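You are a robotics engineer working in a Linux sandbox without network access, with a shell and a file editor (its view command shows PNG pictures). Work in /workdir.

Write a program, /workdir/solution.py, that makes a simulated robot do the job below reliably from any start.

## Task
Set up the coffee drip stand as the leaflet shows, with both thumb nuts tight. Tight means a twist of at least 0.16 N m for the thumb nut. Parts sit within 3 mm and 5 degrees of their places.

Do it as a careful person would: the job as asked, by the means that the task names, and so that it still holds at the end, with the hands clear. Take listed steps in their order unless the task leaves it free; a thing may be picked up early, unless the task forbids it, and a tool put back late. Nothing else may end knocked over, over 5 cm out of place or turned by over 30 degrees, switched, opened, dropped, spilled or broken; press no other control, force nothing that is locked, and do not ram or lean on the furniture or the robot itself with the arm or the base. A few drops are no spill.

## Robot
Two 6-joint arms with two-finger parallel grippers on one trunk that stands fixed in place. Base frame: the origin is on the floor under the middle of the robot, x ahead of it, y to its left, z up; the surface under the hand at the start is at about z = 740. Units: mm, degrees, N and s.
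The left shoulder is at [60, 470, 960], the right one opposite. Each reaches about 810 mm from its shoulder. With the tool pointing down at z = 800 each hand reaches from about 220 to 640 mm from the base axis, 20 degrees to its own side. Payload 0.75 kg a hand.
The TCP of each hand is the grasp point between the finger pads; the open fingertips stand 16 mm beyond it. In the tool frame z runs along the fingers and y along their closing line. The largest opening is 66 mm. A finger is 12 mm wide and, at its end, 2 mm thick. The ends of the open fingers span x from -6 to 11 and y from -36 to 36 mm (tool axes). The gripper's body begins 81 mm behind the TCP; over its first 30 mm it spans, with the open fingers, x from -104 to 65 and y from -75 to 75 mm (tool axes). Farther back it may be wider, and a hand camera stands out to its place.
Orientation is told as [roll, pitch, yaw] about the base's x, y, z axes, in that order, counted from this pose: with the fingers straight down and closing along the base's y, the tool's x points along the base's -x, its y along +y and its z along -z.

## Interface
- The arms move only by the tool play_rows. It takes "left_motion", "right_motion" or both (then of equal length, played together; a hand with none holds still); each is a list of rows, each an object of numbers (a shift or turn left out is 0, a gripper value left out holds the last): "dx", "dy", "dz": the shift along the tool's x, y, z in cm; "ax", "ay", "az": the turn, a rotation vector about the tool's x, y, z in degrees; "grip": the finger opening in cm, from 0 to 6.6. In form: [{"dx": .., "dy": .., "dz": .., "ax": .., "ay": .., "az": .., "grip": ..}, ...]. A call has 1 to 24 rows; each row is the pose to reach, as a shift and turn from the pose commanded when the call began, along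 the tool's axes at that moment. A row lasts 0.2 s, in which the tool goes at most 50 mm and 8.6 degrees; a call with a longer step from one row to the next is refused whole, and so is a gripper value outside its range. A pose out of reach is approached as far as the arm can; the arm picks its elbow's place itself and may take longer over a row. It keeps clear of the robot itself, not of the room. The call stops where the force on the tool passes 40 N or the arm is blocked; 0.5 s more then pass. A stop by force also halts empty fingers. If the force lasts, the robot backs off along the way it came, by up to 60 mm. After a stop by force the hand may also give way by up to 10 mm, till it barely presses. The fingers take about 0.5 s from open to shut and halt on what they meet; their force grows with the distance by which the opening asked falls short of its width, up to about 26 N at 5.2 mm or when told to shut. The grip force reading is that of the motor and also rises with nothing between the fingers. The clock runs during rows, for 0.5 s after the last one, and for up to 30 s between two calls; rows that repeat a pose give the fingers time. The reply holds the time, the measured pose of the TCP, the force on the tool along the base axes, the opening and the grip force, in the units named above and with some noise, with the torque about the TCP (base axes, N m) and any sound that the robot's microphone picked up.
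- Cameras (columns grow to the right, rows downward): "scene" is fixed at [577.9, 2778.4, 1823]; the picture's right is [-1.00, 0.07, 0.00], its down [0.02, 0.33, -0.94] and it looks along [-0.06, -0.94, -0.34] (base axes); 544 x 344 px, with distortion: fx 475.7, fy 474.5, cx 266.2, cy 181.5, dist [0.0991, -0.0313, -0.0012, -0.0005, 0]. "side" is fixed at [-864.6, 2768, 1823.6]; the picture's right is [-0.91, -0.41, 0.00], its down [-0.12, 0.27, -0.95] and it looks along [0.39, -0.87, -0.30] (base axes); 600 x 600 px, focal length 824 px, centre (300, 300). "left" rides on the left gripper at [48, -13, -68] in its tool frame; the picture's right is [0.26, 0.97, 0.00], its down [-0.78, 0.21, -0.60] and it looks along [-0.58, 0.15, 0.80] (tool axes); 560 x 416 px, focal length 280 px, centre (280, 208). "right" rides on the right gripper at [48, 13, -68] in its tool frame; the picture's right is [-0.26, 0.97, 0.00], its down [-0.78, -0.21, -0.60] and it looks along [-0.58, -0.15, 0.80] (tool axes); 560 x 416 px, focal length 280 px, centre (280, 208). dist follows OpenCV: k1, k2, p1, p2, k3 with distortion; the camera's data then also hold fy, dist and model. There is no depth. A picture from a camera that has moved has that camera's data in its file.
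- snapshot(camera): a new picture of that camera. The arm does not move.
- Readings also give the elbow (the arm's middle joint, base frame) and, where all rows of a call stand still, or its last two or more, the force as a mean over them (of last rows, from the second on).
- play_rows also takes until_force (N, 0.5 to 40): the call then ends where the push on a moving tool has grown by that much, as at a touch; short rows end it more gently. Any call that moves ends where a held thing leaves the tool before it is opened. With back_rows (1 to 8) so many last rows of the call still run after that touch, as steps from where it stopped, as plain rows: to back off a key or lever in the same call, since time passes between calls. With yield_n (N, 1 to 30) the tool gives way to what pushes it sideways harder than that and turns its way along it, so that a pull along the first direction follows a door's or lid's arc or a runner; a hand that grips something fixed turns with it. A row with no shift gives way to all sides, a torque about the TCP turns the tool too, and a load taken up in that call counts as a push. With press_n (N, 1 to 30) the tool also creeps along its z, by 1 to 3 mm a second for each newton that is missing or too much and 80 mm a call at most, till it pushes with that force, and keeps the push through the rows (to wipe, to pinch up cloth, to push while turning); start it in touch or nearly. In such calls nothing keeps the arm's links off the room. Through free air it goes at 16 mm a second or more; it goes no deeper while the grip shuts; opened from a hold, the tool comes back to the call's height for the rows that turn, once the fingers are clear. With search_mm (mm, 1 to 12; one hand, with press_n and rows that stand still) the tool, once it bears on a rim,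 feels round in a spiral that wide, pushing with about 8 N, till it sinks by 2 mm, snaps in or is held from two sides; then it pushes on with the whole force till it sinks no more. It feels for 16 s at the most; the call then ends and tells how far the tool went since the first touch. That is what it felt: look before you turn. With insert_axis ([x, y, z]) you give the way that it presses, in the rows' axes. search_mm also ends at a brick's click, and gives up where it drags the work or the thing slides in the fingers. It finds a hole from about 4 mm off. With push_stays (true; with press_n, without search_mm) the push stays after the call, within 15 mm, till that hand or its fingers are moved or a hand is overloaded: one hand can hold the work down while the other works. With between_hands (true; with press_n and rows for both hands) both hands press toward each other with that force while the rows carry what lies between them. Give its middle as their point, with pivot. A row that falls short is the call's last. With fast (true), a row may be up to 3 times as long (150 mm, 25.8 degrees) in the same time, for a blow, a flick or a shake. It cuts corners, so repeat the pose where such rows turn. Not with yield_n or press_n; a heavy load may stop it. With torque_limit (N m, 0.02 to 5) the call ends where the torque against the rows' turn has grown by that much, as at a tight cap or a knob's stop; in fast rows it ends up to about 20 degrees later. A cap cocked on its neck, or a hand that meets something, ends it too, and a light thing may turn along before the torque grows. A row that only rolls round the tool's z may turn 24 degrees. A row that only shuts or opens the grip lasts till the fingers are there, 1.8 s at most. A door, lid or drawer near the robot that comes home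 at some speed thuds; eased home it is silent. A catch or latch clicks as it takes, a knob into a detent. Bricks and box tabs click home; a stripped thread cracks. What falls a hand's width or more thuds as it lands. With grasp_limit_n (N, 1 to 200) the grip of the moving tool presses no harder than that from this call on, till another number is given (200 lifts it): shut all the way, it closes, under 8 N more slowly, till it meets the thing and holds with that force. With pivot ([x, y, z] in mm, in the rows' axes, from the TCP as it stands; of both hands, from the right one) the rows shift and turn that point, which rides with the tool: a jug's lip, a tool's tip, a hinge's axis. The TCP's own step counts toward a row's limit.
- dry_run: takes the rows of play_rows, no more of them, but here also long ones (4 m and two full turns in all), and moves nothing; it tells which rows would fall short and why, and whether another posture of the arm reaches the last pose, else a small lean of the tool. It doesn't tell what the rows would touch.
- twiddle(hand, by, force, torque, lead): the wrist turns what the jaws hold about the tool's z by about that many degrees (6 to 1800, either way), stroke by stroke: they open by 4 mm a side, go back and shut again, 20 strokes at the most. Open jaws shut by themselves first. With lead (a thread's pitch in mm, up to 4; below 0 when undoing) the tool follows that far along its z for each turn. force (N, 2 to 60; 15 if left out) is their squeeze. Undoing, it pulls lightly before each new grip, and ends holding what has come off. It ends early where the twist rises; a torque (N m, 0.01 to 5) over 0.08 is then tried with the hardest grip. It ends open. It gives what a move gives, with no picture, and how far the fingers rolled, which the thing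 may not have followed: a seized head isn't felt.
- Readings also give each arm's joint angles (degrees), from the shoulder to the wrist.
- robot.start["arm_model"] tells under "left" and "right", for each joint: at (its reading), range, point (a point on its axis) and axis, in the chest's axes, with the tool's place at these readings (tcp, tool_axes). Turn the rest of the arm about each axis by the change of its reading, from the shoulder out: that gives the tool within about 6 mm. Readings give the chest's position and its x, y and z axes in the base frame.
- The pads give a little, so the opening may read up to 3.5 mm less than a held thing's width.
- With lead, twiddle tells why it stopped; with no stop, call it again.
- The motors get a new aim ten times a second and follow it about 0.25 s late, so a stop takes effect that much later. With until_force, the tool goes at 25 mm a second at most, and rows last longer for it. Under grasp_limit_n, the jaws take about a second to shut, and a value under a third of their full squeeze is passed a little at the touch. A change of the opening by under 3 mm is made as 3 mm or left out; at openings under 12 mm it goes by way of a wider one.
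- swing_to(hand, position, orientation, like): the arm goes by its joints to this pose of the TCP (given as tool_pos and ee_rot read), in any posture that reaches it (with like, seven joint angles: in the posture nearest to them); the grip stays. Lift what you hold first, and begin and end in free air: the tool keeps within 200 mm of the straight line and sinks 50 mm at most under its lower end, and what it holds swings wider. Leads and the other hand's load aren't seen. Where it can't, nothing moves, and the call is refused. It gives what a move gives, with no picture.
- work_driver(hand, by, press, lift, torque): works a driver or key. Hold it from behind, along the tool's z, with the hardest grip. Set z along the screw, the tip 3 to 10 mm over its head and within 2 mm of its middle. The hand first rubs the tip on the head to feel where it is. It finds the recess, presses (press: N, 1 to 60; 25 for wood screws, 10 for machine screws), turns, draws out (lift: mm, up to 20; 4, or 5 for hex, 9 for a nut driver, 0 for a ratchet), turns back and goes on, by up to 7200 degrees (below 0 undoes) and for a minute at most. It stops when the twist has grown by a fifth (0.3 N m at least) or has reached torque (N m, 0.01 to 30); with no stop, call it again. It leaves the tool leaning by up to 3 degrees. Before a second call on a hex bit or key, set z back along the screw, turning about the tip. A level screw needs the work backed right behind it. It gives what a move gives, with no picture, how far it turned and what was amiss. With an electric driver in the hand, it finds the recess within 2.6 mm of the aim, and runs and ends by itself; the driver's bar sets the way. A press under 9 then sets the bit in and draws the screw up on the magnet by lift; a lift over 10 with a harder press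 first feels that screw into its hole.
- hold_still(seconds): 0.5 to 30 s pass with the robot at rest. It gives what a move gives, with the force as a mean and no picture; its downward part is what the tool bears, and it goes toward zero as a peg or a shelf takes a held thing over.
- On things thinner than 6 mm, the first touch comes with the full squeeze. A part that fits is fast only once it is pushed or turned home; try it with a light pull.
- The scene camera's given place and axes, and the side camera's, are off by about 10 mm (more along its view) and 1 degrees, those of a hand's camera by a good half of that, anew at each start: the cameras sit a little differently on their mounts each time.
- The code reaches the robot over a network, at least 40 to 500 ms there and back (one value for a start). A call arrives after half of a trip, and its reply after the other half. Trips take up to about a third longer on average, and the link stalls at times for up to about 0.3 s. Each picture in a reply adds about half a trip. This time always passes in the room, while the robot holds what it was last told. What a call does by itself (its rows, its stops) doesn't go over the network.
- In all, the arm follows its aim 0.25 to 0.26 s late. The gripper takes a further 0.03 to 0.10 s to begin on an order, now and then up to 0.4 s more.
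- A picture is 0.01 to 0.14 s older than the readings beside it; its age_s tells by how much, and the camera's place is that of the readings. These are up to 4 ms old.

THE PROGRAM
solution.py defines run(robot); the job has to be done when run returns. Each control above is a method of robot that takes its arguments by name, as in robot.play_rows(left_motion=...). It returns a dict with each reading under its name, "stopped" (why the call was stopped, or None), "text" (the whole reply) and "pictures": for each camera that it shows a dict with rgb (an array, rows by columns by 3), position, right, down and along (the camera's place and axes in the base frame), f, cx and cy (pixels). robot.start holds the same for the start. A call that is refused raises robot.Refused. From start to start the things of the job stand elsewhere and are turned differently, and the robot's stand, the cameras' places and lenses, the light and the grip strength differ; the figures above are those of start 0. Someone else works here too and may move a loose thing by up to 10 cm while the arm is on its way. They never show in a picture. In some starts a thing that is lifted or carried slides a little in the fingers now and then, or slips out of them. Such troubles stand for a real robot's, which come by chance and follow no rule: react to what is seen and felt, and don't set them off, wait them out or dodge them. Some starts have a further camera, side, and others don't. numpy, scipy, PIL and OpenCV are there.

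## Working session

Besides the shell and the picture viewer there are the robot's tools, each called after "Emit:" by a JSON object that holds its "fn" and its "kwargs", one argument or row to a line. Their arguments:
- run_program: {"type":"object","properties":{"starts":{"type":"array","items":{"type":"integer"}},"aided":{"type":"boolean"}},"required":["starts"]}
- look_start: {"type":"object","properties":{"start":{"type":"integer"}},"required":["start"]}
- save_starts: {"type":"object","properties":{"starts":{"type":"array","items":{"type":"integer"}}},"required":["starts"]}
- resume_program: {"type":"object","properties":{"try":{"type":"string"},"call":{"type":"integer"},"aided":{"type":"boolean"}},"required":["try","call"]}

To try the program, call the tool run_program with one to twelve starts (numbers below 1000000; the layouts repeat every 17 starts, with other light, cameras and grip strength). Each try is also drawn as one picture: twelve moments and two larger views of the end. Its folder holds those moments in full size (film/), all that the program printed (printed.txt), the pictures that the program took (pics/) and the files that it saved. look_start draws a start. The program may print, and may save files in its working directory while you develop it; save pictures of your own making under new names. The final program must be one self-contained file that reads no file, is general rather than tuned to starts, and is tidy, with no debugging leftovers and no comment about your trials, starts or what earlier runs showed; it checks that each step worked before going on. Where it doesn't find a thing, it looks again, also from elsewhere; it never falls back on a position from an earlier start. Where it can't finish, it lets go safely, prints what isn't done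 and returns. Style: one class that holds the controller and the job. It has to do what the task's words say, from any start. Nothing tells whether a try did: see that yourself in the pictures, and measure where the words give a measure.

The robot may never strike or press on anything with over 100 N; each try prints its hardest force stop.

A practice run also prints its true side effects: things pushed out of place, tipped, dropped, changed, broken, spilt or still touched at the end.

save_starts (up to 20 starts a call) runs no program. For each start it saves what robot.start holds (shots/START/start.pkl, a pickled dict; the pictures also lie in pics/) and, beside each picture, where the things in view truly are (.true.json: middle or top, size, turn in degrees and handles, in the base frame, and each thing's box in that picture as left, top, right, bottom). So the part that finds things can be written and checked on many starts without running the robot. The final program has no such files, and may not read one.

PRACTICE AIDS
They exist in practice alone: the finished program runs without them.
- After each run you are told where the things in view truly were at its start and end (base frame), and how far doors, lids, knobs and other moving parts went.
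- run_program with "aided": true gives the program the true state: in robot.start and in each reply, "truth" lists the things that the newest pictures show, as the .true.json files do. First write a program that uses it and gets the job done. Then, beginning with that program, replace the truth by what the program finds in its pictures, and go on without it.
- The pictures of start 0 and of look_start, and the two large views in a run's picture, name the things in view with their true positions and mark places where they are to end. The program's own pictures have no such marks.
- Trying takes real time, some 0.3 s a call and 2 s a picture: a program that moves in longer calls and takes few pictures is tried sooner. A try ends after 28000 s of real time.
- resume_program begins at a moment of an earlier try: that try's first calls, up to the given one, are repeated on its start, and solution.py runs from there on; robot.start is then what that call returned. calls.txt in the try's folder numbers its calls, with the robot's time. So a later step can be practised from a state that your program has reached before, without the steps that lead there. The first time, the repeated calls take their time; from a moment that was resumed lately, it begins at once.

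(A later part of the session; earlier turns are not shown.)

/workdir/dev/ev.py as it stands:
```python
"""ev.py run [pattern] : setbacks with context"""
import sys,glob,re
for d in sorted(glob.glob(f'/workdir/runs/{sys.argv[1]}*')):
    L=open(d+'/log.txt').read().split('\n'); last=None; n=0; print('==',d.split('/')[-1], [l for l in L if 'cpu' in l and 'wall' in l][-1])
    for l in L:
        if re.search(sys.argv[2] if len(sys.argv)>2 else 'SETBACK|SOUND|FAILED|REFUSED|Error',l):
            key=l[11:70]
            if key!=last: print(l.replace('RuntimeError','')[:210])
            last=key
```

```bash
cd /workdir; ls; cp -r src src_023; ls runs | tail -15; python3 dev/ev.py 023 'SETBACK|STOP|FAILED|DROP' | head -200
```

```text
build.sh
dev
pics
runs
shots
solution.py
src
src_021
src_ctx5
src_ctx6
start0
v
021_start99
022_start2
022_start3
023_start102
023_start103
023_start104
023_start106
023_start107
023_start108
023_start111
023_start112
023_start113
023_start114
023_start117
023_start118
== 023_start102 1081  2420 cpu 223 wall 3874
  74   166 DROP pan 9/29 [527.7 392.1 872.3] tilt 1
  77   171 SETBACK ('practice drop of the pan')
 174   366 DROP beaker 3/19 [520.8 230.5 783.2] tilt 1
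 177   370 SETBACK ('practice drop of the beaker')
 263   535 DROP post 10/27 [483.2 301.3 856.7] tilt 8
 266   539 SETBACK ('practice drop of the post')
 366   745 DROP bridge 13/15 [460.9  19.9 951. ] tilt 0
 369   749 SETBACK ('practice drop of the bridge')
 583  1275   STOP stopped in row 5 (right hand): the torque grew by the amount asked; the commanded pose is now the measured one | t: 1275.0 left_tool_pos: [293.8, 403.5, 1061.7] left_ee_rot: [1.4, 1.6, -0.4] l
 591  1287   STOP stopped in row 3 (right hand): the torque grew by the amount asked; the commanded pose is now the measured one | t: 1286.9 left_tool_pos: [293.8, 403.5, 1061.7] left_ee_rot: [1.4, 1.6, -0.4] l
 689  1560   STOP stopped in row 5 (left hand): the torque grew by the amount asked; the commanded pose is now the measured one | t: 1560.3 left_tool_pos: [462.8, 148.0, 928.2] left_ee_rot: [1.5, 1.2, -12.1] le
 696  1571   STOP stopped in row 3 (left hand): the torque grew by the amount asked; the commanded pose is now the measured one | t: 1571.4 left_tool_pos: [462.6, 148.4, 928.8] left_ee_rot: [1.6, 0.8, 6.3] left
 724  1625 DROP cup 20/34 [450.7 -75.4 987.9] tilt 19
 727  1629 SETBACK ('practice drop of the cup')
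 883  2011 DROP disc 8/29 [ 406.2 -347.   825.4] tilt 5
 886  2015 SETBACK ('practice drop of the disc')
== 023_start103  996  2043 cpu 160 wall 3358
 103   203   STOP stopped in row 5 (left hand): the held thing left the tool; the commanded pose is now the measured one | t: 202.6 left_tool_pos: [653.5, 327.1, 853.5] left_ee_rot: [-1.9, -22.8, -17.2] left_ft
 104   204 SETBACK ('the left arm was stopped: stopped in row 5 (left hand): the held thing left the tool; the commanded pose is now the measured one')
 409   756 SETBACK ('the nut is not where it was')
 575  1139   STOP stopped in row 3 (left hand): the torque grew by the amount asked; the commanded pose is now the measured one | t: 1139.1 left_tool_pos: [556.9, 144.3, 932.0] left_ee_rot: [-1.7, -29.0, 28.6] 
 582  1149   STOP stopped in row 5 (left hand): the torque grew by the amount asked; the commanded pose is now the measured one | t: 1148.7 left_tool_pos: [555.4, 146.5, 929.3] left_ee_rot: [-2.2, -29.5, 4.9] l
 588  1157   STOP stopped in row 3 (left hand): the torque grew by the amount asked; the commanded pose is now the measured one | t: 1156.6 left_tool_pos: [556.2, 144.7, 929.3] left_ee_rot: [-2.0, -28.9, 30.0] 
 694  1434   STOP stopped in row 12 (right hand): the torque grew by the amount asked; the commanded pose is now the measured one | t: 1434.4 left_tool_pos: [301.0, 396.3, 1061.3] left_ee_rot: [-0.5, -0.3, 1.3]
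 705  1454   STOP stopped in row 2 (right hand): the torque grew by the amount asked; the commanded pose is now the measured one | t: 1454.0 left_tool_pos: [301.0, 396.3, 1061.3] left_ee_rot: [-0.5, -0.3, 1.3] 
== 023_start104 1044  2058 cpu 224 wall 3531
 353   646   STOP stopped in row 7 (right hand): the held thing left the tool; the commanded pose is now the measured one | t: 645.8 left_tool_pos: [297.2, 402.2, 1060.5] left_ee_rot: [-0.2, 0.6, -0.8] left_ft_
 354   647 SETBACK ('the right arm was stopped: stopped in row 7 (right hand): the held thing left the tool; the commanded pose is now the measured one')
 594  1142   STOP stopped in row 10 (right hand): the torque grew by the amount asked; the commanded pose is now the measured one | t: 1142.1 left_tool_pos: [295.4, 403.2, 1058.9] left_ee_rot: [-0.2, 1.2, -0.5]
 605  1162   STOP stopped in row 3 (right hand): the torque grew by the amount asked; the commanded pose is now the measured one | t: 1161.6 left_tool_pos: [295.4, 403.2, 1058.9] left_ee_rot: [-0.2, 1.2, -0.5] 
 727  1442   STOP stopped in row 13 (left hand): the torque grew by the amount asked; the commanded pose is now the measured one | t: 1442.5 left_tool_pos: [561.2, 101.0, 925.9] left_ee_rot: [-1.2, -30.1, -71.1
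 733  1453   STOP stopped in row 5 (left hand): the torque grew by the amount asked; the commanded pose is now the measured one | t: 1452.7 left_tool_pos: [553.8, 100.3, 924.8] left_ee_rot: [1.0, -28.4, -9.1] l
 740  1463   STOP stopped in row 6 (left hand): the torque grew by the amount asked; the commanded pose is now the measured one | t: 1462.7 left_tool_pos: [555.0, 100.8, 926.9] left_ee_rot: [0.6, -28.9, -13.5] 
 752  1484 SETBACK ('the cup is not where it was')
== 023_start106 1200  2270 cpu 217 wall 3635
 142   268 SETBACK ('the grid is not where it was')
 168   304   STOP stopped in row 9 (right hand): the held thing left the tool; the commanded pose is now the measured one | t: 304.1 left_tool_pos: [289.6, 404.7, 1059.2] left_ee_rot: [-1.2, 3.8, 1.4] left_ft_f
 169   305 SETBACK ('the right arm was stopped: stopped in row 9 (right hand): the held thing left the tool; the commanded pose is now the measured one')
 240   423 DROP beaker 14/23 [507.6 -89.8 847.7] tilt 7
 243   426 SETBACK ('practice drop of the beaker')
 348   613 DROP post 13/18 [413.   75.7 819.9] tilt 0
 351   616 SETBACK ('practice drop of the post')
 467   812 DROP bridge 2/14 [363.1 -92.5 806.8] tilt 1
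 470   815 SETBACK ('practice drop of the bridge')
 532   916 SETBACK ('the nut is not where it was')
 792  1475   STOP stopped in row 8 (left hand): the torque grew by the amount asked; the commanded pose is now the measured one | t: 1474.6 left_tool_pos: [512.9, 60.2, 920.8] left_ee_rot: [0.3, -34.1, -23.1] l
 812  1508   STOP stopped in row 5 (left hand): the torque grew by the amount asked; the commanded pose is now the measured one | t: 1507.9 left_tool_pos: [512.4, 61.0, 923.2] left_ee_rot: [0.5, -34.5, -2.6] le
 891  1723   STOP stopped in row 6 (right hand): the torque grew by the amount asked; the commanded pose is now the measured one | t: 1723.3 left_tool_pos: [288.0, 403.3, 1063.0] left_ee_rot: [-0.1, 3.8, 1.5] l
 897  1731   STOP stopped in row 3 (right hand): the torque grew by the amount asked; the commanded pose is now the measured one | t: 1731.0 left_tool_pos: [288.0, 403.3, 1063.0] left_ee_rot: [-0.1, 3.8, 1.5] l
 903  1739   STOP stopped in row 8 (right hand): the torque grew by the amount asked; the commanded pose is now the measured one | t: 1739.2 left_tool_pos: [288.0, 403.3, 1063.0] left_ee_rot: [-0.1, 3.8, 1.5] l
1143  2169 DROP brush 1/25 [ 369.5 -463.   790.4] tilt 1
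1146  2172 SETBACK ('practice drop of the brush')
== 023_start107 1429  2967 cpu 627 wall 4798
 121   224 DROP grid 15/31 [ 562.5 -263.8  859.1] tilt 11
 124   227 SETBACK ('practice drop of the grid')
 295   683 DROP beaker 44/45 [506.9 -83.2 819.1] tilt 0
 298   686 SETBACK ('practice drop of the beaker')
 553  1283 DROP post 3/24 [415.8 373.  804. ] tilt 2
 556  1286 SETBACK ('practice drop of the post')
 627  1400 DROP bridge 12/16 [487.8 -51.3 956.7] tilt 0
 630  1403 SETBACK ('practice drop of the bridge')
 870  1870   STOP stopped in row 7 (right hand): the torque grew by the amount asked; the commanded pose is now the measured one | t: 1870.2 left_tool_pos: [306.0, 394.7, 1062.7] left_ee_rot: [-2.9, -1.4, 2.9] 
 876  1878   STOP stopped in row 3 (right hand): the torque grew by the amount asked; the commanded pose is now the measured one | t: 1878.0 left_tool_pos: [306.0, 394.7, 1062.7] left_ee_rot: [-2.9, -1.4, 2.9] 
 987  2142   STOP stopped in row 4 (left hand): the torque grew by the amount asked; the commanded pose is now the measured one | t: 2141.6 left_tool_pos: [503.4, 91.0, 927.9] left_ee_rot: [-4.4, -21.2, 11.8] l
 994  2150   STOP stopped in row 2 (left hand): the torque grew by the amount asked; the commanded pose is now the measured one | t: 2149.9 left_tool_pos: [503.0, 90.0, 929.1] left_ee_rot: [-4.1, -20.7, 31.2] l
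1000  2156   STOP stopped in row 3 (left hand): the torque grew by the amount asked; the commanded pose is now the measured one | t: 2156.2 left_tool_pos: [503.3, 89.8, 929.0] left_ee_rot: [-3.9, -20.9, 30.0] l
1106  2405   STOP stopped in row 13 (right hand): the held thing left the tool; the commanded pose is now the measured one | t: 2405.2 left_tool_pos: [305.4, 394.5, 1063.7] left_ee_rot: [-2.6, -1.6, 2.6] left_f
1107  2406 SETBACK ('the right arm was stopped: stopped in row 13 (right hand): the held thing left the tool; the commanded pose is now the measured one')
1207  2578 DROP disc 3/24 [ 316.7 -248.8  819.7] tilt 2
1210  2581 SETBACK ('practice drop of the disc')
1281  2699   STOP stopped in row 4 (left hand): the held thing left the tool; the commanded pose is now the measured one | t: 2698.9 left_tool_pos: [505.7, 14.4, 1015.9] left_ee_rot: [-3.2, -24.3, -41.1] left_f
1282  2700 SETBACK ('the left arm was stopped: stopped in row 4 (left hand): the held thing left the tool; the commanded pose is now the measured one')
1356  2832 DROP brush 19/37 [ 416.5 -200.8  937.1] tilt 33
1359  2835 SETBACK ('practice drop of the brush')
1373  2859 SETBACK ('no grip takes the brush to its place')
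== 023_start108 4045  6826 cpu 739 wall 8647
  89   180 DROP pan 14/19 [467.2  -1.6 859.6] tilt 0
  92   183 SETBACK ('practice drop of the pan')
 255   483 SETBACK ('the beaker sits askew')
 333   609 DROP post 2/15 [514.3 371.1 795. ] tilt 1
 336   612 SETBACK ('practice drop of the post')
 491   894 SETBACK ('the bridge cannot be seated as it is held')
 538   978 SETBACK ('the nut is not where it was')
 650  1195 SETBACK ('the nut does not go in')
 681  1260 SETBACK ('the fingers missed the nut')
 688  1274 SETBACK ('the nut is not where it was')
 751  1387 DROP nut 10/15 [ 563.5 -140.7  948.1] tilt 1
 754  1390 SETBACK ('practice drop of the nut')
 876  1593 SETBACK ('no nut was found')
1192  2093 FAILED nut no nut was found
1234  2155 SETBACK ('no nut was found')
2009  3364 FAILED cup no nut was found
2069  3451 SETBACK ('no nut was found')
2799  4556 FAILED disc no nut was found
2859  4646 SETBACK ('no nut was found')
3070  4971 DROP cup 26/30 [595.3   6.4 967.5] tilt 0
3073  4974 SETBACK ('practice drop of the cup')
3245  5310 DROP disc 21/25 [ 581.4   -5.8 1071.4] tilt 0
3248  5314 SETBACK ('practice drop of the disc')
3328  5457 SETBACK ('the disc is not in its seat')
3418  5633 SETBACK ('the disc cannot be seated as it is held')
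3418  5633 FAILED lid the disc cannot be seated as it is held
3477  5740 SETBACK ('the disc sits askew')
3522  5816 SETBACK ('the disc is not in its seat')
3764  6279 SETBACK ('the disc sits askew')
3770  6293 SETBACK ('the disc is not where it was')
3830  6425 SETBACK ('the disc is not in its seat')
3866  6509   STOP stopped in row 4 (left hand): the force on the tool passed its limit at 54 N (the readings are from after the stop); the commanded pose is now the measured one | t: 6508.7 left_tool_pos: [553.
3867  6510 SETBACK ('the left arm was stopped: stopped in row 4 (left hand): the force on the tool passed its limit at 54 N (the readings are from after the stop); the commanded pose is now the measured one')
3930  6612 SETBACK ('the disc sits askew')
3936  6623 SETBACK ('the grip on the disc is blocked')
3980  6700 SETBACK ('the disc is not in its seat')
4040  6818 FAILED brush the disc is not in its seat
== 023_start111 1057  2124 cpu 188 wall 3383
  73   154 DROP pan 1/23 [630.3 326.2 760.3] tilt 0
  76   158 SETBACK ('practice drop of the pan')
 264   509 DROP post 16/24 [503.7 179.4 838.1] tilt 4
 267   513 SETBACK ('practice drop of the post')
 361   686 DROP bridge 4/14 [379.5 -34.6 848. ] tilt 1
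 364   690 SETBACK ('practice drop of the bridge')
 432   809 DROP nut 3/18 [362.2 247.6 793.4] tilt 0
 435   812 SETBACK ('practice drop of the nut')
 621  1239   STOP stopped in row 5 (right hand): the torque grew by the amount asked; the commanded pose is now the measured one | t: 1239.2 left_tool_pos: [301.0, 394.4, 1063.1] left_ee_rot: [-2.4, 0.7, 1.3] l
 627  1248   STOP stopped in row 3 (right hand): the torque grew by the amount asked; the commanded pose is now the measured one | t: 1247.6 left_tool_pos: [301.0, 394.4, 1063.1] left_ee_rot: [-2.4, 0.7, 1.3] l
 735  1521   STOP stopped in row 4 (left hand): the torque grew by the amount asked; the commanded pose is now the measured one | t: 1521.3 left_tool_pos: [505.8, 96.6, 927.5] left_ee_rot: [-2.2, -20.6, 8.7] le
 742  1530   STOP stopped in row 2 (left hand): the torque grew by the amount asked; the commanded pose is now the measured one | t: 1530.5 left_tool_pos: [504.1, 95.6, 926.7] left_ee_rot: [-1.2, -20.0, 30.5] l
 749  1540   STOP stopped in row 6 (left hand): the torque grew by the amount asked; the commanded pose is now the measured one | t: 1539.6 left_tool_pos: [505.0, 96.7, 927.3] left_ee_rot: [-2.4, -20.5, 7.5] le
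 931  1893 DROP lid 13/26 [449.2 238.4 906.1] tilt 11
 934  1896 SETBACK ('practice drop of the lid')
== 023_start112  990  1882 cpu 178 wall 3114
  71   146 DROP pan 2/22 [634.  325.9 766.4] tilt 1
  74   149 SETBACK ('practice drop of the pan')
 207   381 DROP beaker 19/22 [500.6  23.1 841.9] tilt 0
 210   385 SETBACK ('practice drop of the beaker')
 375   676 DROP bridge 4/16 [347.  -59.8 847.1] tilt 0
 378   680 SETBACK ('practice drop of the bridge')
 571  1080   STOP stopped in row 19 (left hand): the torque grew by the amount asked; the commanded pose is now the measured one | t: 1080.4 left_tool_pos: [510.0, 95.3, 923.3] left_ee_rot: [1.1, -27.4, -105.0]
 577  1091   STOP stopped in row 3 (left hand): the torque grew by the amount asked; the commanded pose is now the measured one | t: 1090.9 left_tool_pos: [505.9, 88.4, 932.9] left_ee_rot: [0.8, -32.3, 18.4] le
 663  1316   STOP stopped in row 5 (right hand): the torque grew by the amount asked; the commanded pose is now the measured one | t: 1315.6 left_tool_pos: [301.7, 405.9, 1061.3] left_ee_rot: [2.8, -1.3, -0.4] 
 671  1326   STOP stopped in row 3 (right hand): the torque grew by the amount asked; the commanded pose is now the measured one | t: 1325.7 left_tool_pos: [301.7, 405.9, 1061.3] left_ee_rot: [2.8, -1.3, -0.4] 
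 865  1665 DROP lid 3/30 [332.2 265.7 784.8] tilt 0
 868  1668 SETBACK ('practice drop of the lid')
== 023_start113 1189  2119 cpu 185 wall 3684
  93   176 DROP pan 18/21 [361.1 -90.6 818.1] tilt 1
  96   179 SETBACK ('practice drop of the pan')
 172   302 DROP grid 17/21 [ 483.8 -157.3  856. ] tilt 0
 175   305 SETBACK ('practice drop of the grid')
 281   472 SETBACK ('the fingers are held up at the beaker')
 301   502 DROP beaker 23/24 [ 502.2 -194.6  814. ] tilt 1
 304   505 SETBACK ('practice drop of the beaker')
 528   886 SETBACK ('the nut is not where it was')
 652  1174   STOP stopped in row 6 (right hand): the torque grew by the amount asked; the commanded pose is now the measured one | t: 1173.6 left_tool_pos: [303.8, 404.2, 1060.1] left_ee_rot: [1.8, 0.0, -0.8] l
 660  1183   STOP stopped in row 3 (right hand): the torque grew by the amount asked; the commanded pose is now the measured one | t: 1182.9 left_tool_pos: [303.8, 404.2, 1060.1] left_ee_rot: [1.8, 0.0, -0.8] l
 816  1486   STOP stopped in row 6 (right hand): the torque grew by the amount asked; the commanded pose is now the measured one | t: 1486.2 left_tool_pos: [303.8, 404.2, 1060.1] left_ee_rot: [1.8, 0.0, -0.8] l
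 823  1495   STOP stopped in row 3 (right hand): the torque grew by the amount asked; the commanded pose is now the measured one | t: 1495.4 left_tool_pos: [303.8, 404.2, 1060.1] left_ee_rot: [1.8, 0.0, -0.8] l
 937  1691 DROP disc 21/28 [ 462.1 -123.6  995. ] tilt 2
 940  1694 SETBACK ('practice drop of the disc')
1134  2032 DROP brush 12/24 [ 493.8 -353.9  922.8] tilt 1
1137  2034 SETBACK ('practice drop of the brush')
== 023_start114  971  2260 cpu 170 wall 3615
 498  1159   STOP stopped in row 7 (right hand): the torque grew by the amount asked; the commanded pose is now the measured one | t: 1159.1 left_tool_pos: [298.6, 407.9, 1061.1] left_ee_rot: [3.4, 0.6, -1.9] l
 504  1169   STOP stopped in row 3 (right hand): the torque grew by the amount asked; the commanded pose is now the measured one | t: 1169.4 left_tool_pos: [298.7, 407.9, 1061.1] left_ee_rot: [3.4, 0.6, -1.9] l
 606  1459   STOP stopped in row 3 (left hand): the torque grew by the amount asked; the commanded pose is now the measured one | t: 1458.6 left_tool_pos: [557.6, 143.1, 928.4] left_ee_rot: [3.9, -31.4, 9.1] le
 647  1535   STOP stopped in row 5 (right hand): the held thing left the tool; the commanded pose is now the measured one | t: 1535.1 left_tool_pos: [297.0, 408.5, 1061.1] left_ee_rot: [3.4, 0.1, -1.4] left_ft_
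 648  1536 SETBACK ('the right arm was stopped: stopped in row 5 (right hand): the held thing left the tool; the commanded pose is now the measured one')
 693  1639   STOP stopped in row 7 (right hand): the held thing left the tool; the commanded pose is now the measured one | t: 1639.2 left_tool_pos: [297.2, 408.4, 1060.6] left_ee_rot: [3.4, 0.2, -1.4] left_ft_
 694  1640 SETBACK ('the right arm was stopped: stopped in row 7 (right hand): the held thing left the tool; the commanded pose is now the measured one')
== 023_start117  858  1810 cpu 109 wall 2850
 455   955   STOP stopped in row 6 (right hand): the torque grew by the amount asked; the commanded pose is now the measured one | t: 955.3 left_tool_pos: [307.2, 398.5, 1060.8] left_ee_rot: [1.1, -1.9, -2.9] l
 461   964   STOP stopped in row 3 (right hand): the torque grew by the amount asked; the commanded pose is now the measured one | t: 964.1 left_tool_pos: [307.2, 398.5, 1060.8] left_ee_rot: [1.1, -1.9, -2.9] l
 561  1229   STOP stopped in row 18 (left hand): the torque grew by the amount asked; the commanded pose is now the measured one | t: 1229.0 left_tool_pos: [510.3, 93.2, 926.0] left_ee_rot: [3.1, -21.9, -100.8]
 567  1241   STOP stopped in row 3 (left hand): the torque grew by the amount asked; the commanded pose is now the measured one | t: 1240.6 left_tool_pos: [504.7, 86.3, 930.7] left_ee_rot: [-0.2, -23.9, 17.7] l
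== 023_start118 1168  2254 cpu 193 wall 3889
 118   218 DROP grid 18/20 [417.7 -28.9 808.1] tilt 0
 121   221 SETBACK ('practice drop of the grid')
 341   604 DROP bridge 12/15 [556.8  26.5 949.1] tilt 0
 344   608 SETBACK ('practice drop of the bridge')
 388   683 SETBACK ('no grip takes the bridge to its place')
 442   794 SETBACK ('the fingers are held up at the bridge')
 676  1281   STOP stopped in row 8 (left hand): the torque grew by the amount asked; the commanded pose is now the measured one | t: 1281.0 left_tool_pos: [556.5, 148.2, 929.2] left_ee_rot: [-2.8, -21.8, -9.3] 
 685  1293   STOP stopped in row 3 (left hand): the torque grew by the amount asked; the commanded pose is now the measured one | t: 1293.1 left_tool_pos: [556.9, 147.5, 927.0] left_ee_rot: [-2.5, -20.1, 16.4] 
 691  1302   STOP stopped in row 7 (left hand): the torque grew by the amount asked; the commanded pose is now the measured one | t: 1302.3 left_tool_pos: [558.1, 148.1, 926.5] left_ee_rot: [-2.7, -21.4, -3.7] 
 821  1624   STOP stopped in row 5 (right hand): the torque grew by the amount asked; the commanded pose is now the measured one | t: 1623.7 left_tool_pos: [297.8, 391.8, 1060.8] left_ee_rot: [-2.9, -0.2, -0.1]
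 832  1642   STOP stopped in row 2 (right hand): the torque grew by the amount asked; the commanded pose is now the measured one | t: 1641.8 left_tool_pos: [297.8, 391.8, 1060.8] left_ee_rot: [-2.9, -0.2, -0.1]
1078  2093 DROP lid 11/26 [470.3 240.8 871.2] tilt 3
1081  2097 SETBACK ('practice drop of the lid')
```

```bash
cd /workdir; cat src/e_consts.py src/f_class.py src/h_motion.py
```

```text
# ---------------------------------------------------------------- paths and poses

# What an arm's readings may be wrong by: joint offsets, sag per N m, the hand's seat, and all the rest.
ARM_ERRORS = np.r_[np.array([1.5, 1.2, 1.2, 2.5, 2.5, 2.5, 0, .1, .2, .5, .5, 0]) * DEG, spread(.7, .3), spread(.8, .15)]
# Each joint's droop per N m, the play that friction gives it, and the scatter of where it comes to rest.
DROOP, PLAY, SCATTER = np.array([[0, .17, .12, .4, .3, 0], [.11, 1, .45, .13, .17, .14], [.08, .12, .14, .18, .17, .18]]) * DEG
MODEL_ERROR = np.diag(spread(.15, .15) ** 2)
GOOD_FIT, CLEAR_FIT = .4, .62
# How readily a held part slides and turns along the tool's axes, and which of these motions the pads bar.
IN_HAND, PINCHED = spread([1, .2, 1], [1, 2, .5]), np.array([False, True] * 3)
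COUNTS = dict(bridge=1, pan=1, grid=1, lid=2, beaker=2, post=2, brush=1, disc=2, cup=2, nut=2)
# Where the left hand looks, told from the stand's base, and its heading in degrees; the right hand mirrors it.
SIGHTS = [(-170, 300, 10), (-40, 420, -20), (110, 340, 15), (100, 170, -15), (-30, 180, 10)]
WORKTOP, ON_BRIDGE = np.array([[-240, -520], [290, 520]]), np.array([[-70, -190], [70, 190]])


def eased(rows):
    """Shares of a way, a row each, that start and end gently."""
    s = np.linspace(0, 1, int(rows) + 2)[1:, None]
    return s * s * (3 - 2 * s)


def joint_path(side, stops):
    fine = np.concatenate([np.linspace(a, b, 20, endpoint=False) for a, b in zip(stops, stops[1:])] + [stops[-1:]])
    rows = np.maximum(norm(np.diff(forward(side, fine)[:, :3, 3], axis=0)) / 28, norm(np.diff(fine, axis=0)) / (7 * DEG))
    rows = np.r_[0, np.cumsum(rows + 1e-9)]
    return np.stack([np.interp(eased(rows[-1])[:, 0] * rows[-1], rows, joint) for joint in fine.T], 1)


def hand_pose(point, heading=0., lean=0.):
    """The tool pointing down, leant so that the fingers point along heading, with the camera on the near side."""
    return pose(point, turn(Z, heading) @ turn(Y, -lean) @ DOWN)


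def viewing_pose(mount, point, distance, heading, lean):
    """A tool pose from which the point shows above the fingertips in the picture."""
    return hand_pose(point, heading, lean) @ pose(-carry(mount, np.multiply.outer(distance, unit(np.array([0, -.42, 1])))))


def strain(q, margin=.7 * DEG):
    """How awkward a posture is: 0 when easy, infinite within a margin of the joints' limits."""
    stooped, straight, folded = 4 * (q[..., 1] - 63 * DEG), 45 * DEG - q[..., 2], 2 * (q[..., 2] - 125 * DEG)
    flat, rolled, twisted = 35 * DEG - q[..., 4], np.abs(q[..., 3]) - 60 * DEG, (np.abs(q[..., 5]) - 100 * DEG) / 3
    cost = sum((np.maximum(excess, 0) / (15 * DEG)) ** 2 for excess in (stooped, straight, folded, flat, rolled, twisted))
    return np.where(((q > JOINT_LOW + margin) & (q < JOINT_HIGH - margin)).all(-1), cost, np.inf)


# ---------------------------------------------------------------- room for the arms

# The board with its two rails, the counter and the walls, all told from the stand's base.
RAILS = [-142, 0, 8]
FIXTURES = make_shape(block(160, 430, -108, 0, at=(-30, 0)) + [b for y in (-90, 90) for b in block(35, 3.5, 0, RAILS[Z], at=(RAILS[X], y))]
                      + block(300, 900, -108, -8, at=(85, 0)) + block(600, 50, -108, 700, at=(-200, -650))
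                      + block(50, 900, -108, 700, at=(435, 0)))
# The robot's own platform and the feet of its arms.
BODY = make_shape(block(183, 640, 780, 843) + [b for side in (1, -1) for b in block(75, 75, 843, 990, at=shoulder(side))])
# The leaflet leans back somewhere in this space behind the base.
LEAFLET, LEAFLET_PLACE = make_shape(block(60, 300, -60, 320, at=(60, -10))), pose([150, 0, 0], turn(Y, 15 * DEG))


def gripper_balls():
    """The gripper as balls: centre, radius, the room that it should have, and the finger that it is on."""
    balls = []
    for back, across in ((1.2, 4), (5, 3), (10, 3), (17, 3), (26, 3), (38, 3), (53, 2), (72, 2)):
        x0, x1, y0, y1 = finger_section(back)
        r = (y1 - y0) / 2
        balls += [(x, s * (y0 + r), TIP - back, r, 1.5 + back / 6, s)
                  for x in np.linspace(min(x0, -5) + r, max(x1, 8.5) - r, across) for s in (-1, 1)]
    balls += [(48, y, -86, 22, 14, 0) for y in (-13, 13)]
    balls += [(x, y, -104, 24, 14, 0) for x in (-18, 10) for y in (-52, -18, 18, 52)]
    balls += [(x, y, z, 34, 16, 0) for x, z in ((-76, -120), (-48, -132)) for y in (-14, 14)]
    return np.array(balls + [(0, 0, z, 40, 18, 0) for z in (-150, -195)])


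GRIPPER = gripper_balls()


def hand_balls(T, width):
    centres = GRIPPER[:, :3] + np.multiply.outer(np.multiply.outer(width, GRIPPER[:, 5] / 2), [0, 1, 0])
    return carry(T, centres), GRIPPER[:, 3], GRIPPER[:, 4]


def arm_balls(side, T, width, load=None):
    """Centres, radii and wanted room of balls that cover hand, forearm and load at these tool poses."""
    points = chain(side, backward(side, T))[2]
    forearm = points[..., 3:4, :] + np.linspace(.2, 1, 5)[:, None] * (points[..., 2:3, :] - points[..., 3:4, :])
    parts = [hand_balls(T, width), (forearm, np.full(5, 38), np.full(5, 20))]
    if load:
        rim = load.shape.points[::1 + len(load.shape.points) // 60]
        parts.append((carry(T @ load.pose, rim), np.ones(len(rim)), np.full(len(rim), 4)))
    centres, radii, wanted = zip(*parts)
    return np.concatenate(centres, -2), np.concatenate(radii), np.concatenate(wanted)


def gaps(bodies, centres, reach):
    """Distance of points from the nearest body, reckoned only as far as reach."""
    points, gap = centres.reshape(-1, 3), np.broadcast_to(reach, centres.shape[:-1]).astype(float).ravel()
    for shape, T in bodies:
        near = np.arange(len(points))
        for axis, low, high in zip(T[:3, :3].T, shape.low, shape.high):
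            along = points.take(near, 0) @ axis - T[:3, 3] @ axis
            near = near[np.maximum(low - along, along - high) < gap[near]]
        if len(near):
            gap[near] = np.minimum(gap[near], distance(shape, carry(inv(T), points[near])))
    return gap.reshape(centres.shape[:-1])


def ball_gaps(centres, others):
    """Distance of points from the nearest of some balls."""
    squares = (centres ** 2).sum(-1)[..., None] + (others[0] ** 2).sum(-1)[..., None, :] - 2 * centres @ np.swapaxes(others[0], -1, -2)
    return (np.sqrt(np.abs(squares)) - others[1]).min(-1)


def crowding(share):
    """The cost of having only this share of the room that is wanted."""
    return np.where(share > -.2, 6 * np.maximum(1 - share, 0) ** 2, np.inf)


# ---------------------------------------------------------------- grips and seats

def make_grips(turns, depths, *spots, skews=(0,)):
    """All grips on a kind of part. A spot is a point, a heading, the part's width there and a cost.

    The fingers may also close askew on a part that is hard to reach; it then turns into the square grip."""
    leans = np.arange(-165, 166, 7.5) if turns > 2 else np.arange(-37.5, 98, 7.5)
    grips = [Record(pose=hand_pose(point, (heading + skew) * DEG, lean * DEG) @ pose([-.5, 0, depth - TIP]), width=width,
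                    cost=cost + min((lean / 40) ** 2, abs(lean) / 20) + 4 * (lean < -25) + (max(depths) - depth) / 3 + abs(skew) / 4)
             for skew in skews for point, heading, width, cost in spots for depth in depths for lean in leans]
    table = Record(**{name: np.array([getattr(grip, name) for grip in grips]) for name in ('pose', 'width', 'cost')})
    table.spins, table.square = spin(np.arange(turns) * 2 * np.pi / turns), len(grips) // len(skews)
    return table


GRIPS = dict(
    pan=make_grips(2, (4, 6), *[((43.6, y, 14.5), heading, 2.2, (y / 35) ** 2) for y in (-40, -20, 0, 20, 40) for heading in (90, -90)],
                   *[((0, 96.9, 14.5), heading, 2.2, 2) for heading in (0, 180)], skews=(0, -15, 15)),
    grid=make_grips(2, (6, 10), *[((-x, 0, 28 + x / 6), 0, 4.4, x / 8) for x in (0, 7, 13)], ((0, 0, 28), 90, 30.4, 4), skews=(0, -15, 15)),
    beaker=make_grips(24, (14, 4), ((0, 0, 58), 0, 56, 0), ((0, 0, 45), 0, 54, 1)),
    post=make_grips(4, (16, 3.5), *[((0, 0, z), 0, 15.4, cost) for z, cost in ((112, .3), (90, 0), (65, .3), (45, 1))]),
    bridge=make_grips(2, (7, 11), *[((0, y, 7), 90, 58.2, (y / 30) ** 2) for y in (*range(-80, 81, 20), -100, 100)],
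                      *[((24.2, y, 7), 90, 9.6, 9) for y in (-CUP_Y, CUP_Y)]),
    nut=make_grips(24, (4, 6.5), ((0, 0, 11), 0, 27.6, 0), ((0, 0, 6.5), 0, 27.6, 5)),
    cup=make_grips(24, (14, 4), ((0, 0, 44), 0, 55.8, 0), ((0, 0, 34), 0, 55.8, 1)),
    disc=make_grips(24, (4, 7), ((0, 0, 32), 0, 13.7, 0), ((0, 0, 1.1), 0, 48, 12)),
    lid=make_grips(24, (3.5, 6), ((0, 0, 20.5), 0, 18, 0), ((0, 0, 6.7), 0, 58.2, 12)),
    brush=make_grips(24, (5, 10), ((0, 0, 70), 0, 17.7, 0), ((0, 0, 55), 0, 17.7, .5)))

# The leaflet's steps. For each kind: what it sits on, where along and how high on that, how deep it sinks in,
# the room that it has there on each side, and from how high it may be let down.
STEPS = dict(pan=('base', [0], 18, 5, 1.2, 0), grid=('pan', [0], 4, 13.6, 1.5, 0),
             beaker=('grid', [-CUP_Y, CUP_Y], 14.2, 2.8, 3, 0), post=('base', [-POST_Y, POST_Y], 18, 23, .8, 0),
             bridge=('post', [0], 130, 24, .8, 0), nut=('post', [0], 148.5, 5.5, .8, 0),
             cup=('bridge', [-CUP_Y, CUP_Y], -4, 16, 1.6, 0), disc=('cup', [0], 18.7, 39, 2, 20),
             lid=('cup', [0], 52, 6, 2, 0), brush=('bridge', [0], -18.3, 30, 1, 10))
# The thread: its pitch, how far a nut runs down it, and the twist at which the turning stops (N m).
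PITCH, RUN, TWIST = 1., 6.5, .22


def promising(kind, costs):
    """For each arm, the square grips that cost not much more than the best grip, in some turn and skew."""
    return costs.reshape(2, -1, GRIPS[kind].square, costs.shape[-1]).min((1, 3)) < costs.min() + 14


def cheapest(*plans):
    return min(plans, key=lambda plan: plan.cost)


def rise_of(kind):
    """How far a part has to be lifted to come out of any seat or holder."""
    return max(15, STEPS[kind][3] + 10)


def make_spot(support, place, yaw=0):
    """A seat on which a part is only put down for a while."""
    return Record(supports=[support], place=np.array(place), attitude=turn(Z, yaw), depth=0, room=10, drop=0, final=False)


def lean_on(spot, shape, R):
    """Makes a spot one on which the part just touches down, leaning by R."""
    spot.attitude = spot.attitude @ R
    points = shape.points @ spot.attitude.T
    spot.place = spot.place - [*points[:, :2].mean(0), points[:, Z].min()]


def behind_stand(T):
    """Whether a pose, told from the base, is out of reach once the stand is up."""
    return (T[..., X, 3] > 50) & (np.abs(T[..., Y, 3]) < 175)


def opened(width, room):
    return np.clip(width + 2 * room, 13, OPEN)


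def backed(T, way):
    """The tool drawn back along its fingers."""
    return T @ pose(np.multiply.outer(way, -UP))
# ---------------------------------------------------------------- the controller and the job

class DripStand:
    def __init__(self, robot):
        self.robot, self.things, self.seats, self.cov = robot, [], [], np.zeros((0, 0))
        self.base, self.board, self.dice = None, pose([500, 0, BOARD_Z]), np.random.default_rng(0)
        self.setbacks, self.lost, self.tried, self.shunned = 0, {}, None, []
        self.arms = [self.make_arm('left', 1), self.make_arm('right', -1)]
        self.note(robot.start)
        for arm in self.arms:
            arm.seen_at, arm.aim = arm.q, self.command_for(arm, arm.q)
            arm.doubt[:, 0, 0] += (.2 * DEG + PLAY) ** 2

    def make_arm(self, name, side):
        picture = self.robot.start['pictures'][name]
        mount = pose([47.4, -12.3 * side, -67.8], Rotation.from_euler('ZXZ', [-90 - 14.83 * side, 36.64, 180], True).as_matrix())
        return Record(name=name, side=side, mount=mount, errors=np.zeros(24), states=self.add_states(ARM_ERRORS), load=None,
                      lens=Record(focal=picture['f'], centre=np.array([picture['cx'], picture['cy']]) - .5, size=picture['rgb'].shape[:2]),
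                      play=PLAY, doubt=np.eye(2) * ((.05 * DEG + .2 * PLAY) ** 2)[:, None, None])

    def note(self, reply):
        self.reply = reply
        for arm in self.arms:
            arm.q, arm.width = read_joints(reply, arm.name, arm.side), reply[arm.name + '_width']

    # ------------------------------------------------------------ moving

    def send(self, arm, poses, grip=None, **options):
        """Plays commanded poses, a row each, in one call. Tells whether they all ran."""
        rows = [dict(zip(('dx', 'dy', 'dz', 'ax', 'ay', 'az'), map(float, delta(inv(arm.aim) @ T, np.eye(4)) / spread(10, 1)))) for T in poses]
        if grip is not None:
            rows[0]['grip'] = float(np.clip(grip, 0, OPEN)) / 10
        self.note(self.robot.play_rows(**{arm.name + '_motion': rows}, **options))
        ran = not self.reply['stopped'] and 'out of reach' not in self.reply['text']
        arm.aim = poses[-1] if ran else forward(arm.side, arm.q)
        return ran

    def play(self, arm, aims, grip=None, **options):
        """Plays commanded poses in steps that a row can take. After a stop the arm is made to stay where it is."""
        poses = [arm.aim]
        for T in aims:
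            twist, start = delta(T, poses[-1]), poses[-1]
            count = int(max(norm(twist[:3]) / 48, norm(twist[3:]) / (8.4 * DEG))) + 1
            poses += [nudge(start, twist * (k + 1) / count) for k in range(count)]
        for first in range(1, len(poses), 24):
            if not self.send(arm, poses[first:first + 24], grip, **options):
                arm.stop = self.reply['stopped'] or 'out of reach'
                arm.doubt[:, 0, 0] += (.1 * DEG + PLAY / 2) ** 2
                self.send(arm, [self.command_for(arm, arm.q)])
                if 'torque_limit' not in options or 'torque' not in arm.stop:
                    raise RuntimeError('the %s arm was stopped: %s' % (arm.name, arm.stop))
                return False
        return True

    def command_for(self, arm, q):
        return forward(arm.side, q - DROOP * sagging(arm.side, q))

    def drive(self, arm, path, grip=None, free=True, **options):
        """Follows joint readings, a row each. Each joint is led by the play that its friction gives it."""
        steps = np.diff(np.vstack([arm.q, path]), axis=0)
        heading = np.sign(steps) * (np.abs(steps).sum(0) > .5 * SCATTER)
        led = path + heading * arm.play
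        rows = np.clip(np.vstack([led, led[-1], path[-1]]), JOINT_LOW - [0, 0, 4 * DEG, 0, 0, 0], JOINT_HIGH + [0, 0, 4 * DEG, 0, 0, 0])
        done = self.play(arm, self.command_for(arm, rows), grip, **options)
        if done and free:
            self.learn_play(arm, path[-1], heading[-1], np.abs(steps).sum())
        return done

    def learn_play(self, arm, goal, heading, way):
        """Splits each joint's miss into an error of the commanded pose and an error of the play."""
        arm.doubt += np.diag([.03 * DEG + .0015 * way, .015 * DEG + .0007 * way]) ** 2 * (.5 + PLAY / DEG)[:, None, None] ** 2
        H = np.c_[np.abs(heading), -heading][:, None]
        link = arm.doubt @ H.transpose(0, 2, 1)
        gain = link / (H @ link + SCATTER[:, None, None] ** 2)
        arm.doubt -= gain @ H @ arm.doubt
        offset, more = gain[..., 0].T * np.clip(arm.q - goal, -2 * DEG, 2 * DEG)
        arm.aim, arm.play = self.command_for(arm, goal + offset), np.clip(arm.play + more, 0, 1.8 * DEG)

    def move(self, arm, goal, pace, free=True):
        """Takes the tool straight to a true pose, at about pace mm a row."""
        start = self.tool(arm)
        twist = delta(goal, start)
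        shares = eased(max(norm(twist[:3]) / pace, norm(twist[3:]) / (5 * DEG)))
        self.drive(arm, self.joints_for(arm, nudge(start, shares * twist)), free=free)

    def settle(self, arm, goal, within, free=True):
        """Takes the tool to a true pose and then takes out what it misses."""
        for _ in range(4):
            if norm(delta(goal, self.tool(arm)) * [1, 1, .5 * free, 80, 80, 80]) < within:
                break
            self.move(arm, goal, 8, free=free)

    def set_grip(self, arm, width):
        self.play(arm, [arm.aim], width)

    def travel(self, arm, goal, grip=None):
        """Takes the tool to a true pose round all that is in the way."""
        stops = self.find_way(arm, goal, max(arm.width, grip or 0))
        self.drive(arm, joint_path(arm.side, [arm.q, *stops]), grip)

    def park(self, arm):
        goal = hand_pose([300, 400 * arm.side, 1060])
        if norm(delta(goal, self.tool(arm))) > 40:
            self.travel(arm, goal, None if arm.load else OPEN)
```

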